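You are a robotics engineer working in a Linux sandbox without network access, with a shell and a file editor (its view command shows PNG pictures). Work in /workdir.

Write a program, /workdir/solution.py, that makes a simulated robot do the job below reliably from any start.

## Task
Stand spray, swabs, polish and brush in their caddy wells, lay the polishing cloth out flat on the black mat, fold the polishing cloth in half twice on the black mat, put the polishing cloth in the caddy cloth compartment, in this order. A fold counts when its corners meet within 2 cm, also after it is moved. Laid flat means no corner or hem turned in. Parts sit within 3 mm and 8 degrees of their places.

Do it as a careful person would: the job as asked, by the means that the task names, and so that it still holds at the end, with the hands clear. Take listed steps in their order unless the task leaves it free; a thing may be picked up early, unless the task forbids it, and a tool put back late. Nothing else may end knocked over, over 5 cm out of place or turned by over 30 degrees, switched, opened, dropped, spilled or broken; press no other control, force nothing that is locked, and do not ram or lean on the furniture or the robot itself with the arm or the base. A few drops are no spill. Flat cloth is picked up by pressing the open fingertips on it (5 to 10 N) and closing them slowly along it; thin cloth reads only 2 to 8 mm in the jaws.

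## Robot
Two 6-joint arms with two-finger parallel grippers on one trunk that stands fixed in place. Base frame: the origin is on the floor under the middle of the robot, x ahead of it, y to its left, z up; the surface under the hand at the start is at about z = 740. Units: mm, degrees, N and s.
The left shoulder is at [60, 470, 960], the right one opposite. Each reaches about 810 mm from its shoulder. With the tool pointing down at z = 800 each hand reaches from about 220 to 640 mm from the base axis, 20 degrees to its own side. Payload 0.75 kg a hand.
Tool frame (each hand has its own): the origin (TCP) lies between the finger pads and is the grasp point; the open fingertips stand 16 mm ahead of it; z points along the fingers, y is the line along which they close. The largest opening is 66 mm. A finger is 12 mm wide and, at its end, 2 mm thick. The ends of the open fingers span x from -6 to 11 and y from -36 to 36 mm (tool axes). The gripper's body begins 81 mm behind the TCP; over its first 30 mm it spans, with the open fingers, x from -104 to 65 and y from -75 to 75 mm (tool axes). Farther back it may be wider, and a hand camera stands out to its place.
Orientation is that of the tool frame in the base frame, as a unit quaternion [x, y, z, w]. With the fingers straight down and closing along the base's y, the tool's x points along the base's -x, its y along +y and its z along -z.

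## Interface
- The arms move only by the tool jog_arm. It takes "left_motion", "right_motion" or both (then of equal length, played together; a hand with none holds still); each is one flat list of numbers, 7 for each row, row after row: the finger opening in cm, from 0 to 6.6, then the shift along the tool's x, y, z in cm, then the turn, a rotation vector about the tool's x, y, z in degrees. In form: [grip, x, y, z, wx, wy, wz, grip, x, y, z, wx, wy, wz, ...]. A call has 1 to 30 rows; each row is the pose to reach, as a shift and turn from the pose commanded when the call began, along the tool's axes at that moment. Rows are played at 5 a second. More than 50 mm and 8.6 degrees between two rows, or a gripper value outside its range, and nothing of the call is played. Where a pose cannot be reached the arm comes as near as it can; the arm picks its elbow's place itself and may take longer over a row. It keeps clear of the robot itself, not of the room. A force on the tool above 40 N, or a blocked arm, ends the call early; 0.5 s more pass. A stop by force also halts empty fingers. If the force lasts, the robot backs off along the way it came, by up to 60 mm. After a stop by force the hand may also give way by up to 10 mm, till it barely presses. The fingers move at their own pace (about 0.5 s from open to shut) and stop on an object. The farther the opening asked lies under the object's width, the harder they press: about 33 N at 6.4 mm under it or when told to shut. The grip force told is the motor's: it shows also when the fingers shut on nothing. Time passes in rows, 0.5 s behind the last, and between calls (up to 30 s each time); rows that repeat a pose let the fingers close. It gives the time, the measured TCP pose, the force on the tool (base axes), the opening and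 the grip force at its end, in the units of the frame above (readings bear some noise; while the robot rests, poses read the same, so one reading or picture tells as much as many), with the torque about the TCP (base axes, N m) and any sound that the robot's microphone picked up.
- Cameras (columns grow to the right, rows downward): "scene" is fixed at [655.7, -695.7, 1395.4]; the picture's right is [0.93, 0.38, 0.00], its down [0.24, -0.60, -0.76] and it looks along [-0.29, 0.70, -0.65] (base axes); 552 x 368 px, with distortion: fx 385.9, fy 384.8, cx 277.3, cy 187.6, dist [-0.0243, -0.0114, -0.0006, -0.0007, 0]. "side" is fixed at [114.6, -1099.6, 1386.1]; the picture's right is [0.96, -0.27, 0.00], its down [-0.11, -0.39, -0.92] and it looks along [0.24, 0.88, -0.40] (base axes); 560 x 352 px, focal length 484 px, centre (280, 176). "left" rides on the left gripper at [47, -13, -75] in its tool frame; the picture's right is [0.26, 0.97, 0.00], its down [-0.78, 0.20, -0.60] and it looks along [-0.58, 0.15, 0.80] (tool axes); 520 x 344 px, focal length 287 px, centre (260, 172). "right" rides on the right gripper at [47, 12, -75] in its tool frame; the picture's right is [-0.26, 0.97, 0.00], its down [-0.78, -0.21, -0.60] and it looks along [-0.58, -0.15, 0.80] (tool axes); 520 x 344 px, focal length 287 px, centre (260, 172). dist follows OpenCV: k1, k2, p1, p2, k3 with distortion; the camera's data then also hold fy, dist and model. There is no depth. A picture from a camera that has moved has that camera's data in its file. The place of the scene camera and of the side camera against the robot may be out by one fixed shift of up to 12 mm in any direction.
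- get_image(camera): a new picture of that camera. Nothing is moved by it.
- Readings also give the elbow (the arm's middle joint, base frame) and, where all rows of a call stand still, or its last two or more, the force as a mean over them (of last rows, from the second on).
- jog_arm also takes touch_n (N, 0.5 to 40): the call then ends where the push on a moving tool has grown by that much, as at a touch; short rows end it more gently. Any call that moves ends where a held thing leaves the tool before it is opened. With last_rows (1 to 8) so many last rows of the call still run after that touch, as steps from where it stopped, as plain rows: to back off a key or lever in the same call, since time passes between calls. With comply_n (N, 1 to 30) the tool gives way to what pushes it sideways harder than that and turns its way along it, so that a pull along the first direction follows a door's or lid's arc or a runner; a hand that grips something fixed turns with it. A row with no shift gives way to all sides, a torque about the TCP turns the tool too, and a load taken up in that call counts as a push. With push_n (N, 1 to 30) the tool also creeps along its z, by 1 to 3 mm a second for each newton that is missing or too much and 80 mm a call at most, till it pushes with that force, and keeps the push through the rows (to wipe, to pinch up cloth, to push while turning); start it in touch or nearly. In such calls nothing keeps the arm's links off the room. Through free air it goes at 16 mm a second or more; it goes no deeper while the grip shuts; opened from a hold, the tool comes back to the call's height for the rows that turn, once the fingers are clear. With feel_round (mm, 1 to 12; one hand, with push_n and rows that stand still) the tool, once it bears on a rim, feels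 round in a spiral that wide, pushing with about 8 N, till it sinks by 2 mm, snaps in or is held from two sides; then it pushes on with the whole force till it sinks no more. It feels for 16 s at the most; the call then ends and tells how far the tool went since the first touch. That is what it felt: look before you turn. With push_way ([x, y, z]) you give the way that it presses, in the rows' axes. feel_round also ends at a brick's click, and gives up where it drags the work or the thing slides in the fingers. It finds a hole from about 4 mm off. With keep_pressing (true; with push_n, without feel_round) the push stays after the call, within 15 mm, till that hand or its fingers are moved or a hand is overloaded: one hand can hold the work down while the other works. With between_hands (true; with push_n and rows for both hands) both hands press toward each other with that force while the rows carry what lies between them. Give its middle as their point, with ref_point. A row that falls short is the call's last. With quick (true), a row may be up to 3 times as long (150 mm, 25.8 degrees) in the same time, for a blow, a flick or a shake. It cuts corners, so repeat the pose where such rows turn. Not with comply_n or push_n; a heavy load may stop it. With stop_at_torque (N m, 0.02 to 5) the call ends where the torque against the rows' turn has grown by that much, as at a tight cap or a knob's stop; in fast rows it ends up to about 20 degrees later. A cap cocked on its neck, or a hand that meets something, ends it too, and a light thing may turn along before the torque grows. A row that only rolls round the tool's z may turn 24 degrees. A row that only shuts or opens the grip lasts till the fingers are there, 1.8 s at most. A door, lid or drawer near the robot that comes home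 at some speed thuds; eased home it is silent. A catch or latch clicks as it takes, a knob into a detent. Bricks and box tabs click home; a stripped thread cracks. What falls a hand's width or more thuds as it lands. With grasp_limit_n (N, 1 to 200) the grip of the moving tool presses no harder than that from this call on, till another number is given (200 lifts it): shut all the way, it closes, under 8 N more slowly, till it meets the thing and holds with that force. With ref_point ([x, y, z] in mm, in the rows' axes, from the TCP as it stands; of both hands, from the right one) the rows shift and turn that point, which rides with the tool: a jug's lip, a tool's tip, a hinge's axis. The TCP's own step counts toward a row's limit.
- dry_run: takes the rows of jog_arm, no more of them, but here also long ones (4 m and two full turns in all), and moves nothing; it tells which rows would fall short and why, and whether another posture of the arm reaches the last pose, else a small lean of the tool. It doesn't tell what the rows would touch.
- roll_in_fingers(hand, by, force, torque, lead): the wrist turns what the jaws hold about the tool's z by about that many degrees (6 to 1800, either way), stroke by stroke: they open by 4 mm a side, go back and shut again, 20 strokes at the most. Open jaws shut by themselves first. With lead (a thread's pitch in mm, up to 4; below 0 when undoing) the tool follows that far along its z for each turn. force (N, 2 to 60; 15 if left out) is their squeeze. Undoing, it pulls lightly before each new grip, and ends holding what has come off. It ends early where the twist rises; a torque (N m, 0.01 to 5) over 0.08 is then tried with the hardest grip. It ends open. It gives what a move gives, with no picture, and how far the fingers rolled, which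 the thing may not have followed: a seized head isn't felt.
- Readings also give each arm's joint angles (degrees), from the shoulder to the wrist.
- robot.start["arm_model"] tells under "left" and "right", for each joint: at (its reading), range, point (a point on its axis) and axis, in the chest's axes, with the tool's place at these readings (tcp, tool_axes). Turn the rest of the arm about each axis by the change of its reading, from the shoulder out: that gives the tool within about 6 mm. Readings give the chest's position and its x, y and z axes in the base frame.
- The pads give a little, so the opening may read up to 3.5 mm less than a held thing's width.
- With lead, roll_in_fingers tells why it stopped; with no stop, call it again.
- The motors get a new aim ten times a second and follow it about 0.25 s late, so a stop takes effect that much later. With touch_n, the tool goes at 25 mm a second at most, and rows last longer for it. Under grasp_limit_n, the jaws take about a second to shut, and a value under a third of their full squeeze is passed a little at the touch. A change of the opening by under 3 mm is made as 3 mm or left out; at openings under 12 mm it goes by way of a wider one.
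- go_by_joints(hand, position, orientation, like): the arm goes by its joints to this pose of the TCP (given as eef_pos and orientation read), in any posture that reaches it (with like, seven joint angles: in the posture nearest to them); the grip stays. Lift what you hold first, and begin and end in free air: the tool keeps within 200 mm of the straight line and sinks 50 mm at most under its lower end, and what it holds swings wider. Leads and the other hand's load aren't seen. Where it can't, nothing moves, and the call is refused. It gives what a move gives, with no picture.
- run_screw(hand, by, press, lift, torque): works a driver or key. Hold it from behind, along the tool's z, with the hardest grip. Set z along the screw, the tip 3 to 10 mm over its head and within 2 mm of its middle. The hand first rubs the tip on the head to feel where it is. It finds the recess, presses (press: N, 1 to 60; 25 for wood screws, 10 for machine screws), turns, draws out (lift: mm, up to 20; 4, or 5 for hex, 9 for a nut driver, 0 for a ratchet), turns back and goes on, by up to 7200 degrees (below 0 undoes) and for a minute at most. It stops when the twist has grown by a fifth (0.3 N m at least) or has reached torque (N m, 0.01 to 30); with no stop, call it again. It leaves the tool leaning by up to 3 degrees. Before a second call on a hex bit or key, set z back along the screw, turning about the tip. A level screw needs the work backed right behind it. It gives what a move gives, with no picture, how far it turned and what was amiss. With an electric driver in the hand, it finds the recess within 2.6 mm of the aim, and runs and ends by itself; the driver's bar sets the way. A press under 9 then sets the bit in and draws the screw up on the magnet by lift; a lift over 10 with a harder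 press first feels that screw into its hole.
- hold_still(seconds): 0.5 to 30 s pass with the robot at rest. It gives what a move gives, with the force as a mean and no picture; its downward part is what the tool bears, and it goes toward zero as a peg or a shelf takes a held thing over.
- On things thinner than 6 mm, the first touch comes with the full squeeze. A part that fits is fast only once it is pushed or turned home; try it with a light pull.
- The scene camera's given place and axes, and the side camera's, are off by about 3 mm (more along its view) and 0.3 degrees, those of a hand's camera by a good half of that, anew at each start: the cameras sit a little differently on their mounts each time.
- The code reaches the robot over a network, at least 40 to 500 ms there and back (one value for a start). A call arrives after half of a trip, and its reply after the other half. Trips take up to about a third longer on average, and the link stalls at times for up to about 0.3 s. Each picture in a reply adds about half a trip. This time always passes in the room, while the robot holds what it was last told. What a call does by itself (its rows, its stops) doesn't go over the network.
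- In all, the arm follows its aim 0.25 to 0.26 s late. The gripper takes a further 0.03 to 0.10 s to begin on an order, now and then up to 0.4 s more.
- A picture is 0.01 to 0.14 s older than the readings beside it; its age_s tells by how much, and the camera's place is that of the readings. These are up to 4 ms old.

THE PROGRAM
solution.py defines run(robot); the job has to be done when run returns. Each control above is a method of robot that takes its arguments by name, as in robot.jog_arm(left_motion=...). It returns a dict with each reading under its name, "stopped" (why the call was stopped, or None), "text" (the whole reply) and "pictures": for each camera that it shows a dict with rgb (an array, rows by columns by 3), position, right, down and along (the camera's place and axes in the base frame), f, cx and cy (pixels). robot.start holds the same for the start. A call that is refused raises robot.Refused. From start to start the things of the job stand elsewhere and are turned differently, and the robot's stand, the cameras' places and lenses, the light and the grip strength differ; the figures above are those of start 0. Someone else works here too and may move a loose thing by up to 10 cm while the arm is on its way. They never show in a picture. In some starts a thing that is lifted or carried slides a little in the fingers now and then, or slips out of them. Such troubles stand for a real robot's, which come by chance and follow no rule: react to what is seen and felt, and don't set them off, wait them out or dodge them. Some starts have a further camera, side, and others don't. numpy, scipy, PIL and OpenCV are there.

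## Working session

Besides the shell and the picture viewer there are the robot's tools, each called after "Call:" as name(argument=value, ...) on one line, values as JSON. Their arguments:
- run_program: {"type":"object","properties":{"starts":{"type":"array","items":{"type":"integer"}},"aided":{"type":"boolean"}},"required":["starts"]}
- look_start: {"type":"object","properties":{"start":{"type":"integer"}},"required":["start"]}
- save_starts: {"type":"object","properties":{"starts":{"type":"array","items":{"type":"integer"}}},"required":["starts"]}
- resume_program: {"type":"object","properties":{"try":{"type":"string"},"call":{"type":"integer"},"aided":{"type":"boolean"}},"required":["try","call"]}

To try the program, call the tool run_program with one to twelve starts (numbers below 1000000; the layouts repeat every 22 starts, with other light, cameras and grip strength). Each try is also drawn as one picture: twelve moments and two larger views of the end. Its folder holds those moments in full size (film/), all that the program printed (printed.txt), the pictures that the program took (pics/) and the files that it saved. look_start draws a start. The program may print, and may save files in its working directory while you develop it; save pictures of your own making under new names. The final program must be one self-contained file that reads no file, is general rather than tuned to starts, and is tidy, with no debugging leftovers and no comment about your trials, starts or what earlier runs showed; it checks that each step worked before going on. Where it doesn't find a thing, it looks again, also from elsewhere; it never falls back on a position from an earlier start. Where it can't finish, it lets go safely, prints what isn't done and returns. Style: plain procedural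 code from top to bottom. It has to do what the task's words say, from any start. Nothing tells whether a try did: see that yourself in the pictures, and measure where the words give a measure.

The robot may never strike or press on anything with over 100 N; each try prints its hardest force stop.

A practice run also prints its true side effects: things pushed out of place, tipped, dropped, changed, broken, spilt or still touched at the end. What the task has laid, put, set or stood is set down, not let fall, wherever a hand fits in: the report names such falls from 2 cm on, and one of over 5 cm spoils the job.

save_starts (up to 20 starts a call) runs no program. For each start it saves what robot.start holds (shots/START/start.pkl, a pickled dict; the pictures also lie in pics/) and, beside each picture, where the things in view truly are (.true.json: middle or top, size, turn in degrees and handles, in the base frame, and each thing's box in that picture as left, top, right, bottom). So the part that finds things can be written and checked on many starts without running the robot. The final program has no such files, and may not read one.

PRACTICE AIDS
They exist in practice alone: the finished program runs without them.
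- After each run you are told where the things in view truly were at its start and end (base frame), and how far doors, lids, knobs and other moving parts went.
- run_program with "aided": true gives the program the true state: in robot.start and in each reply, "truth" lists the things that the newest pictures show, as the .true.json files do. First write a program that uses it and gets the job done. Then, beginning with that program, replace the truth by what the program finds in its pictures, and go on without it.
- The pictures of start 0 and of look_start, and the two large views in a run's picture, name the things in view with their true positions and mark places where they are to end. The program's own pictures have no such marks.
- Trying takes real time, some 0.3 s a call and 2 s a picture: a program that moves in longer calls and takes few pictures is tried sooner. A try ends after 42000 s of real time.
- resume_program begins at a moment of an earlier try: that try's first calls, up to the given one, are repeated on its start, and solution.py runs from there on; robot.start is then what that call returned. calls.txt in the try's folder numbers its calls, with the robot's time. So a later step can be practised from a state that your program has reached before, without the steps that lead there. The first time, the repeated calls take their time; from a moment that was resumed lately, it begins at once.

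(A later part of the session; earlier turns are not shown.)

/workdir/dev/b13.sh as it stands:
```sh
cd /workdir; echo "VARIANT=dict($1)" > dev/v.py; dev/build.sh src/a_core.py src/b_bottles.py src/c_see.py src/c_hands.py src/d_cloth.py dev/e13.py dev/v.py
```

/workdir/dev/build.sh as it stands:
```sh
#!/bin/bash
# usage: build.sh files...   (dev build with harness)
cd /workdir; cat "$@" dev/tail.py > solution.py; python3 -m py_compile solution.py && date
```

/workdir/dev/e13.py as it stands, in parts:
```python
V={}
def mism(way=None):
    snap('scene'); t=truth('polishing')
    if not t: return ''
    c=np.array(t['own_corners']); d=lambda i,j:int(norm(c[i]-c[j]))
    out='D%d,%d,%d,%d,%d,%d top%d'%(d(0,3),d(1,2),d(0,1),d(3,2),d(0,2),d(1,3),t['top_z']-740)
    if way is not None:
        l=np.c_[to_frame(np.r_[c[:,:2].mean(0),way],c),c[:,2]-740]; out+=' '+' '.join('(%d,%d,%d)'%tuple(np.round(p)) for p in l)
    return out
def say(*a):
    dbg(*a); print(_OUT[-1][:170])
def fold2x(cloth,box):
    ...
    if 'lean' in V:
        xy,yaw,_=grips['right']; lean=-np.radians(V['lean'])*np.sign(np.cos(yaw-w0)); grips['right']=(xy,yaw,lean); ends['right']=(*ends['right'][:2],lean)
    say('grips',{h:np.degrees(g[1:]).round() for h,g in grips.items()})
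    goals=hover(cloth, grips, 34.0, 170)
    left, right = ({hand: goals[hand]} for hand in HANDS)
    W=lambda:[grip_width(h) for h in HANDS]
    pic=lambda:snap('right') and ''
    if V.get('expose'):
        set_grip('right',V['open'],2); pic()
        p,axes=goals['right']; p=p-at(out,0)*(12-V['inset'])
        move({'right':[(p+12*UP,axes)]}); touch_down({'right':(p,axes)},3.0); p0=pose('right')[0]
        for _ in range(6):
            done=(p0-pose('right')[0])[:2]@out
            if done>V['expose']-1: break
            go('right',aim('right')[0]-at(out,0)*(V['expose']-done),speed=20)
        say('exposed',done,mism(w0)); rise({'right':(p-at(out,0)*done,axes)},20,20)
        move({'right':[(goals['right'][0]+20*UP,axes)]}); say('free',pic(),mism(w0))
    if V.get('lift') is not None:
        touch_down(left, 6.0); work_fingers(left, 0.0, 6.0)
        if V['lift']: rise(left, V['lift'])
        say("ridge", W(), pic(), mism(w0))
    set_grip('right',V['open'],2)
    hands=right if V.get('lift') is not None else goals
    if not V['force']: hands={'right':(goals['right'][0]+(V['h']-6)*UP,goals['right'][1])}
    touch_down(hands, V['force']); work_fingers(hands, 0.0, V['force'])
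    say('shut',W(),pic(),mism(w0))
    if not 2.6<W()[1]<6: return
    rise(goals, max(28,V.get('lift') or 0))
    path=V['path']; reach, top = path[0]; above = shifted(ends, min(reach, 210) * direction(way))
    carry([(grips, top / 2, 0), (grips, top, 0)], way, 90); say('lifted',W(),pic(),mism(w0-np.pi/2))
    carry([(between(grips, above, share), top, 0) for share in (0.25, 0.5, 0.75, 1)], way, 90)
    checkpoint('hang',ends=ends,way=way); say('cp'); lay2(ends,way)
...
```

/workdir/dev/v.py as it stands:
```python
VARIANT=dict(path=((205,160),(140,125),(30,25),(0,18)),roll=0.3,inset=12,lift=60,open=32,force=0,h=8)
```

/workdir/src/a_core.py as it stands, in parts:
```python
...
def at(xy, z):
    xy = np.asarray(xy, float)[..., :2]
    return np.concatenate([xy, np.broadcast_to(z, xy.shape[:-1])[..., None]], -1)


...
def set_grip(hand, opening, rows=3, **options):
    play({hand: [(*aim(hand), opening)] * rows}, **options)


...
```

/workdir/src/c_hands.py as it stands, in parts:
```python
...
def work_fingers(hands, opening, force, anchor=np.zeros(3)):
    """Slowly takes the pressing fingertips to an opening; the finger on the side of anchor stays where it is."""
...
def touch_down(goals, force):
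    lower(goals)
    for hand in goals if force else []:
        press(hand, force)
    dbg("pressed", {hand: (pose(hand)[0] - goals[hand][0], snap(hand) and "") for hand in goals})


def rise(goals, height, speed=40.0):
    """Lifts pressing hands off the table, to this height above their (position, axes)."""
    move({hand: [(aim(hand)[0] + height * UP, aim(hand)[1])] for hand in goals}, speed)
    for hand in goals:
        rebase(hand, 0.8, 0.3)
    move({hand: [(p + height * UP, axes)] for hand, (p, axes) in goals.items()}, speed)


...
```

```bash
cd /workdir && cat > dev/pp.py <<'E'
"""pp.py out cols crop scale gamma files...: plain crops"""
import sys,cv2,numpy as np
out,cols,crop,scale=sys.argv[1:5]; x0,y0,x1,y1=map(int,crop.split(',')); t=[]
for f in sys.argv[5:]:
    x=np.clip((cv2.imread(f)[y0:y1,x0:x1]/255.)**0.8*255,0,255).astype(np.uint8); x=cv2.resize(x,None,fx=float(scale),fy=float(scale),interpolation=cv2.INTER_CUBIC)
    cv2.putText(x,f.split('/')[-3].replace('_start',':')+' '+f.split('/')[-1][:-4],(4,14),0,0.5,(0,0,255),1); t.append(x)
cols=int(cols); t+=[t[0]*0]*(-len(t)%cols)
cv2.imwrite(out,np.vstack([np.hstack(t[i:i+cols]) for i in range(0,len(t),cols)]))
E
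grep -E 'pressed|shifts' runs/023_start17/dbg.txt; python3 dev/pp.py view/a.png 3 130,0,390,200 2 $(ls runs/023_start17/pics/*_right.png | tail -3)
```

```text
[3 t519] shifts {'left': array([ 0.5, -0.1]), 'right': array([-3.1,  0.6])}
[13 t529] pressed {'left': (array([ 1.7, -4.4, -4.2]), '')}
[26 t547] pressed {'right': (array([-1.8, -0.1, -0.8]), '')}
```

View /workdir/view/a.png

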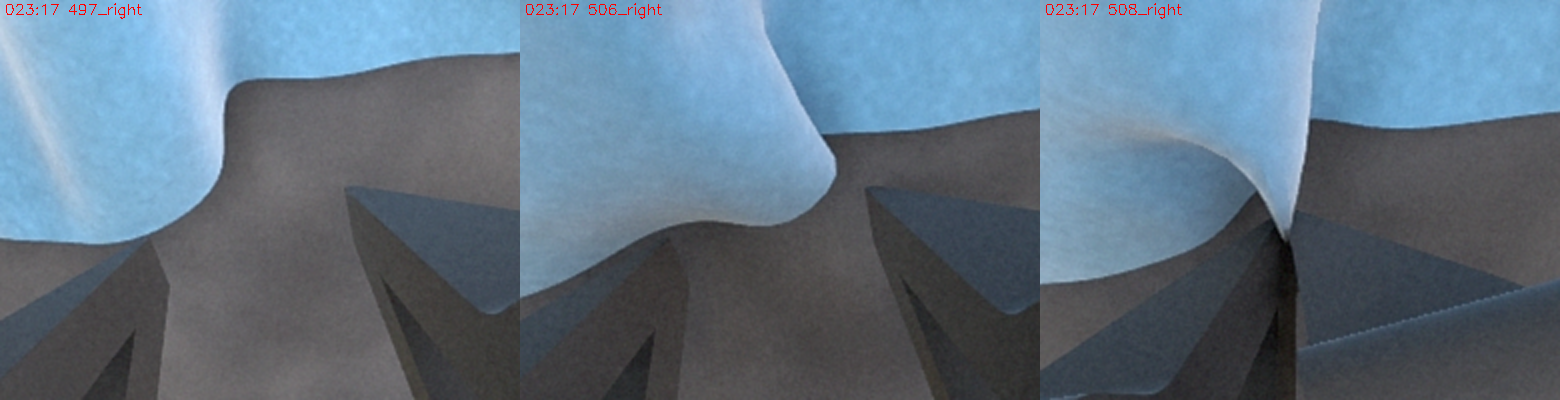

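```bash
cd /workdir && python3 - <<'E'
p='dev/e13.py'; s=open(p).read()
s=s.replace("""    if V.get('lift') is not None:
        touch_down(left, 6.0); work_fingers(left, 0.0, 6.0)
        if V['lift']: rise(left, V['lift'])
        say("ridge", W(), pic(), mism(w0))
    set_grip('right',V['open'],2)
""","""    set_grip('right',V['open'],2)
    if V.get('pin'): touch_down(right,V['force'])
    if V.get('lift') is not None:
        touch_down(left, 6.0); work_fingers(left, 0.0, 6.0)
        if V['lift']: rise({'left':(goals['left'][0]+at(out,0)*(130-np.sqrt(130**2-(V['lift']+6)**2)),goals['left'][1])}, V['lift'])
        say("ridge", W(), pic(), mism(w0))
""")
s=s.replace("    touch_down(hands, V['force']); work_fingers(hands, 0.0, V['force'])\n","""    if not V.get('pin'): touch_down(hands, V['force'])
    if V.get('half'):
        work_fingers(hands, V['half'], V['force']); say('half',W(),pic(),mism(w0))
    work_fingers(hands, 0.0, V['force'])
""")
open(p,'w').write(s)
E
dev/b13.sh "path=((205,160),(140,125),(30,25),(0,18)),roll=0.3,inset=10,lift=50,open=42,force=3,pin=1,half=22"
```

```text
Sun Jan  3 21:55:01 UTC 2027
```

Call:
resume_program(try="020_start17", call=431, aided=true)

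```text
start 17: the program ran to its end; ended at 554 s after 32 calls; force stops 0; side effects: care cloth is still touched; picture: runs/024_start17/film.png
truly, at the start (base frame, mm): spray bottle middle [335.0, 394.0, 791.0], turned -92.0 degrees; swab tube middle [291.0, 144.0, 781.0], turned 20.0 degrees; polish bottle middle [377.0, 21.0, 777.0], turned -98.0 degrees; lens brush middle [301.0, 232.0, 780.0], turned -96.0 degrees; polishing cloth middle [498.0, -131.0, 754.0], its own corners [[500.0, -20.0, 741.0], [517.0, -117.0, 741.0], [577.0, -278.0, 741.0], [370.0, -124.0, 741.0]], 38% lying open; black mat top [475.0, -112.0, 740.0], turned -93.0 degrees; caddy cloth compartment top [493.0, 193.0, 744.0], turned -93.0 degrees; disc care caddy middle [496.0, 232.0, 753.0], turned -93.0 degrees
truly, at the end (base frame, mm): spray bottle middle [576.0, 327.0, 795.0], turned -80.0 degrees; swab tube middle [526.0, 330.0, 785.0], turned 71.0 degrees; polish bottle middle [478.0, 333.0, 781.0], turned -47.0 degrees; lens brush middle [434.0, 336.0, 784.0], turned -55.0 degrees; polishing cloth middle [405.0, -84.0, 751.0], its own corners [[529.0, -5.0, 744.0], [387.0, -228.0, 744.0], [384.0, -226.0, 741.0], [528.0, 2.0, 741.0]], 43% lying open; black mat top [475.0, -112.0, 740.0], turned -93.0 degrees; caddy cloth compartment top [494.0, 193.0, 744.0], turned -93.0 degrees; disc care caddy middle [496.0, 232.0, 753.0], turned -93.0 degrees
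[0 t516] grips {'left': array([-33.,  20.]), 'right': array([-33.,   0.])}
[26 t544] ridge [2.9, 41.5]  D5,5,292,294,291,295 top64 (2,145,4) (2,-147,4) (-2,-146,1) (-2,149,1)
[29 t547] half [2.9, 20.7]  D6,4,272,276,272,277 top65 (2,135,4) (2,-138,4) (-1,-137,1) (-3,140,1)
[32 t554] shut [2.9, 6.4]  D7,4,264,269,264,269 top65 (1,131,4) (3,-134,4) (0,-133,1) (-4,136,1)
```

```bash
cd /workdir && grep -E 'pressed|shifts|REPLY' runs/024_start17/dbg.txt | cut -c1-200; python3 dev/pp.py view/a.png 4 160,20,355,200 2 $(ls runs/024_start17/pics/*_right.png | tail -4)
```

```text
[3 t519] shifts {'left': array([ 0.7, -0.1]), 'right': array([-2.8,  0.8])}
[13 t529] pressed {'right': (array([ 0.8,  1.6, -4.8]), '')}
[21 t537] pressed {'left': (array([ 1.8, -2.3, -4.4]), '')}
```

View /workdir/view/a.png

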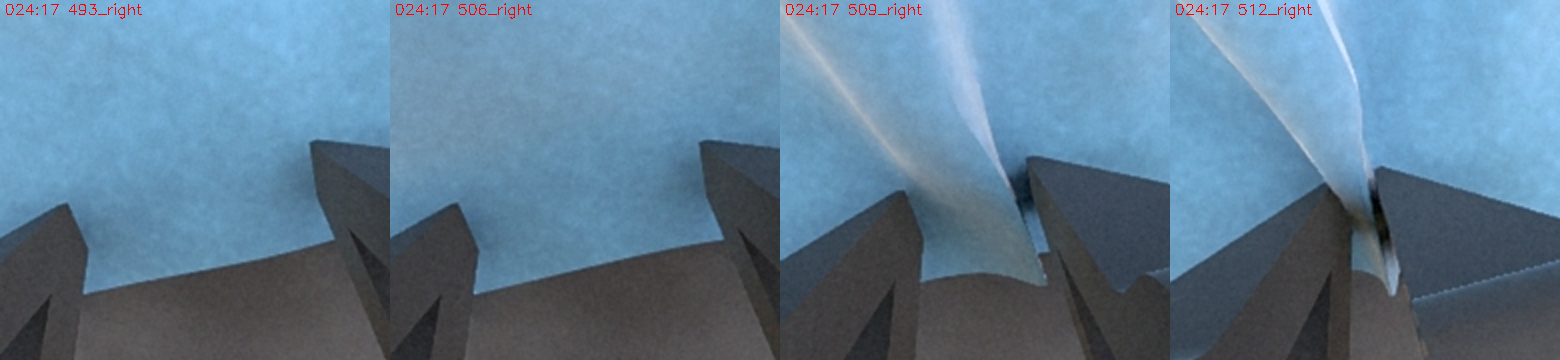

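```bash
cd /workdir && sed -i 's/    if not 2.6<W()\[1\]<6: return/    if not 2.6<W()[1]<7: return/' dev/e13.py; dev/b13.sh "path=((205,160),(140,125),(30,25),(0,18)),roll=0.3,inset=10,lift=50,open=31,force=3,pin=1"
```

```text
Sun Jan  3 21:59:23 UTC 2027
```

Call:
resume_program(try="020_start17", call=431, aided=true)

```text
start 17: the program ran to its end; ended at 557 s after 30 calls; force stops 0; side effects: care cloth is still touched; picture: runs/025_start17/film.png
truly, at the start (base frame, mm): spray bottle middle [335.0, 394.0, 791.0], turned -92.0 degrees; swab tube middle [291.0, 144.0, 781.0], turned 20.0 degrees; polish bottle middle [377.0, 21.0, 777.0], turned -98.0 degrees; lens brush middle [301.0, 232.0, 780.0], turned -96.0 degrees; polishing cloth middle [498.0, -131.0, 754.0], its own corners [[500.0, -20.0, 741.0], [517.0, -117.0, 741.0], [577.0, -278.0, 741.0], [370.0, -124.0, 741.0]], 38% lying open; black mat top [475.0, -112.0, 740.0], turned -93.0 degrees; caddy cloth compartment top [493.0, 193.0, 744.0], turned -93.0 degrees; disc care caddy middle [496.0, 232.0, 753.0], turned -93.0 degrees
truly, at the end (base frame, mm): spray bottle middle [576.0, 327.0, 795.0], turned -80.0 degrees; swab tube middle [526.0, 330.0, 785.0], turned 71.0 degrees; polish bottle middle [478.0, 333.0, 781.0], turned -47.0 degrees; lens brush middle [434.0, 336.0, 784.0], turned -55.0 degrees; polishing cloth middle [403.0, -85.0, 750.0], its own corners [[530.0, -6.0, 743.0], [383.0, -232.0, 745.0], [370.0, -233.0, 741.0], [528.0, 7.0, 741.0]], 44% lying open; black mat top [475.0, -112.0, 740.0], turned -93.0 degrees; caddy cloth compartment top [494.0, 193.0, 744.0], turned -93.0 degrees; disc care caddy middle [496.0, 232.0, 753.0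], turned -93.0 degrees
[0 t516] grips {'left': array([-33.,  20.]), 'right': array([-33.,   0.])}
[27 t549] ridge [3.2, 30.7]  D5,5,292,294,291,295 top62 (2,145,3) (2,-147,4) (-2,-146,1) (-2,149,1)
[30 t557] shut [3.2, 2.5]  D13,13,269,287,277,279 top62 (5,134,3) (5,-135,5) (-6,-143,1) (-4,144,1)
```

```bash
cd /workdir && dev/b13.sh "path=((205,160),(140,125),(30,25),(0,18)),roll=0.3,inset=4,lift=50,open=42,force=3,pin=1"
```

```text
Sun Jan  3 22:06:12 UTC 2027
```

Call:
resume_program(try="020_start17", call=431, aided=true)

```text
start 17: the program ran to its end; ended at 577 s after 53 calls; force stops 0; side effects: none; picture: runs/026_start17/film.png
truly, at the start (base frame, mm): spray bottle middle [335.0, 394.0, 791.0], turned -92.0 degrees; swab tube middle [291.0, 144.0, 781.0], turned 20.0 degrees; polish bottle middle [377.0, 21.0, 777.0], turned -98.0 degrees; lens brush middle [301.0, 232.0, 780.0], turned -96.0 degrees; polishing cloth middle [498.0, -131.0, 754.0], its own corners [[500.0, -20.0, 741.0], [517.0, -117.0, 741.0], [577.0, -278.0, 741.0], [370.0, -124.0, 741.0]], 38% lying open; black mat top [475.0, -112.0, 740.0], turned -93.0 degrees; caddy cloth compartment top [493.0, 193.0, 744.0], turned -93.0 degrees; disc care caddy middle [496.0, 232.0, 753.0], turned -93.0 degrees
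truly, at the end (base frame, mm): spray bottle middle [576.0, 327.0, 795.0], turned -80.0 degrees; swab tube middle [526.0, 330.0, 785.0], turned 71.0 degrees; polish bottle middle [478.0, 333.0, 781.0], turned -47.0 degrees; lens brush middle [434.0, 336.0, 784.0], turned -55.0 degrees; polishing cloth middle [401.0, -39.0, 745.0], its own corners [[376.0, -128.0, 741.0], [367.0, -137.0, 747.0], [366.0, -136.0, 741.0], [370.0, -129.0, 741.0]], 26% lying open; black mat top [475.0, -112.0, 740.0], turned -93.0 degrees; caddy cloth compartment top [494.0, 193.0, 744.0], turned -93.0 degrees; disc care caddy middle [496.0, 232.0, 753.0], turned -93.0 degrees
[0 t516] grips {'left': array([-33.,  20.]), 'right': array([-33.,   0.])}
[28 t546] ridge [2.7, 41.7]  D5,5,292,295,291,295 top62 (3,145,3) (1,-147,4) (-3,-146,1) (0,149,1)
[31 t550] shut [2.6, 3.4]  D5,5,265,269,266,269 top62 (0,132,3) (4,-134,4) (0,-134,1) (-4,136,1)
[36 t556] lifted [2.7, 3.2]  D4,9,35,26,28,34 top176 (-16,0,20) (18,2,26) (12,-1,19) (-14,-2,17)
[37 t559] cp
[39 t560] lay D4,16,40,24,25,40 top183 (-16,0,30) (23,2,36) (9,1,28) (-16,-3,27)
[41 t562] lay D5,12,32,17,21,29 top155 (-14,0,1) (18,2,7) (7,1,1) (-10,-3,1)
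[43 t564] lay D6,11,26,9,14,21 top45 (-12,0,1) (15,2,3) (3,1,1) (-6,-3,2)
[45 t566] lay D6,5,15,7,12,10 top37 (-8,-2,1) (6,3,6) (4,2,1) (-2,-3,2)
[50 t571] end D6,6,14,8,12,10 top21 (-8,-1,1) (4,3,7) (5,2,1) (-2,-3,1)
```

```bash
cd /workdir
grep -h ' SEE ' runs/019_start*/dbg.txt runs/020_start*/dbg.txt | python3 -c "
import sys,re
for l in sys.stdin:
    m=re.match(r'\[(\d+) t(\d+)\] SEE \[(.*?)\] (\S+) (\S+) (\S+) (\S+)',l); t=re.search(r'\]\], ([\d.]+), ([\d.]+)\)(.*)',l)
    if m and t and float(t[1])>0.88: print(m[3],m[4],m[5][:3],m[6][:3],'dent',m[7],'open',t[1],'top',t[2],t[3].replace(' ',''))
" | head -50; python3 dev/pp.py view/a.png 2 60,20,460,330 2 $(ls runs/026_start17/pics/*_right.png | tail -3 | sed -n '1p;3p')
```

```text
'spread' 0.90 282 308 dent 16.37 open 0.89 top 765.0 ('D',228,259,291,293,401,357)
'draw' 0.97 302 301 dent 24.73 open 0.97 top 758.0 ('D',264,292,279,280,417,370)
'draw' 1.00 304 301 dent 6.18 open 0.99 top 751.0 ('D',294,290,287,296,419,406)
'draw' 0.91 280 301 dent 9.26 open 0.91 top 753.0 ('D',238,239,289,288,380,369)
'pull' 0.91 291 301 dent 21.36 open 0.9 top 764.0 ('D',269,240,269,293,392,366)
'draw' 0.99 306 300 dent 18.08 open 0.98 top 753.0 ('D',279,290,291,285,406,405)
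'spread' 0.89 279 299 dent 7.80 open 0.9 top 766.0 ('D',262,244,290,294,390,382)
'draw' 0.98 302 302 dent 5.81 open 0.99 top 752.0 ('D',295,292,280,298,419,405)
'spread' 0.98 299 302 dent 5.26 open 0.98 top 750.0 ('D',297,280,290,293,420,400)
'spread' 0.91 299 301 dent 21.45 open 0.92 top 764.0 ('D',283,246,289,288,417,363)
'spread' 0.95 301 300 dent 9.91 open 0.94 top 764.0 ('D',293,286,295,241,390,397)
'draw' 0.93 297 298 dent 11.59 open 0.92 top 761.0 ('D',293,280,295,242,385,398)
'spread' 0.95 299 303 dent 10.41 open 0.95 top 760.0 ('D',277,290,294,262,397,396)
'draw' 0.95 300 298 dent 11.08 open 0.96 top 760.0 ('D',292,275,293,268,401,396)
'spread' 0.99 303 301 dent 6.40 open 0.98 top 749.0 ('D',291,285,290,293,419,400)
'draw' 0.96 299 301 dent 40.30 open 0.95 top 756.0 ('D',229,285,295,268,416,340)
'draw' 0.96 304 301 dent 42.24 open 0.96 top 752.0 ('D',239,285,286,258,413,336)
'spread' 0.99 303 300 dent 5.63 open 0.98 top 747.0 ('D',296,286,291,292,421,402)
'draw' 0.99 302 302 dent 5.02 open 0.97 top 749.0 ('D',294,289,285,294,418,404)
'spread' 0.96 302 298 dent 5.44 open 0.95 top 756.0 ('D',281,287,291,283,419,388)
'spread' 0.97 300 298 dent 10.85 open 0.96 top 752.0 ('D',293,264,286,288,397,402)
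'draw' 0.90 302 300 dent 6.75 open 0.97 top 753.0 ('D',291,280,279,289,401,405)
'draw' 0.87 302 299 dent 5.63 open 0.97 top 753.0 ('D',292,279,284,290,403,406)
'pull' 0.98 300 297 dent 12.06 open 0.97 top 752.0 ('D',285,275,290,285,398,405)
'draw' 0.99 302 300 dent 10.79 open 0.98 top 753.0 ('D',291,280,285,290,402,408)
'pull' 0.99 302 297 dent 10.24 open 0.98 top 752.0 ('D',289,280,289,283,402,405)
'spread' 0.84 299 299 dent 38.06 open 0.99 top 748.0 ('D',297,288,289,291,420,404)
'spread' 0.98 304 298 dent 7.38 open 0.96 top 754.0 ('D',280,291,289,292,419,395)
'iron' 0.96 300 298 dent 4.09 open 0.98 top 747.0 ('D',295,292,297,294,411,421)
'spread' 0.49 286 259 dent 17.37 open 0.96 top 753.0 ('D',277,289,287,292,419,391)
'spread' 0.87 296 298 dent 6.86 open 0.98 top 750.0 ('D',296,283,289,291,421,399)
'draw' 0.97 298 304 dent 7.93 open 0.99 top 750.0 ('D',294,283,292,291,420,401)
'spread' 0.97 300 303 dent 11.49 open 0.97 top 753.0 ('D',297,267,293,293,411,403)
'draw' 0.10 148 148 dent 71.70 open 0.98 top 749.0 ('D',295,283,289,294,417,404)
'spread' 0.94 291 301 dent 14.97 open 0.98 top 748.0 ('D',296,284,290,295,420,403)
'draw' 0.99 302 302 dent 3.81 open 1.0 top 747.0 ('D',294,288,288,295,419,405)
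'iron' 0.95 293 313 dent 3.78 open 0.95 top 746.0 ('D',289,285,294,291,398,421)
'spread' 0.11 234 88. dent 5.19 open 0.97 top 750.0 ('D',294,290,287,290,422,399)
'draw' 0.95 304 301 dent 30.27 open 0.97 top 753.0 ('D',253,289,286,270,417,356)
'pull' 0.98 303 298 dent 27.22 open 0.98 top 750.0 ('D',259,290,288,266,416,361)
'draw' 0.99 302 301 dent 26.22 open 0.99 top 751.0 ('D',257,290,294,270,418,365)
'draw' 0.93 292 301 dent 31.97 open 0.93 top 762.0 ('D',244,287,294,236,390,355)
'draw' 0.93 297 298 dent 36.49 open 0.92 top 753.0 ('D',255,288,270,246,387,360)
'pull' 0.92 291 300 dent 29.36 open 0.92 top 755.0 ('D',241,287,289,244,387,359)
'spread' 0.94 297 306 dent 4.99 open 0.93 top 761.0 ('D',294,287,290,283,418,398)
'draw' 0.98 299 301 dent 7.22 open 0.99 top 747.0 ('D',294,290,290,295,420,407)
```

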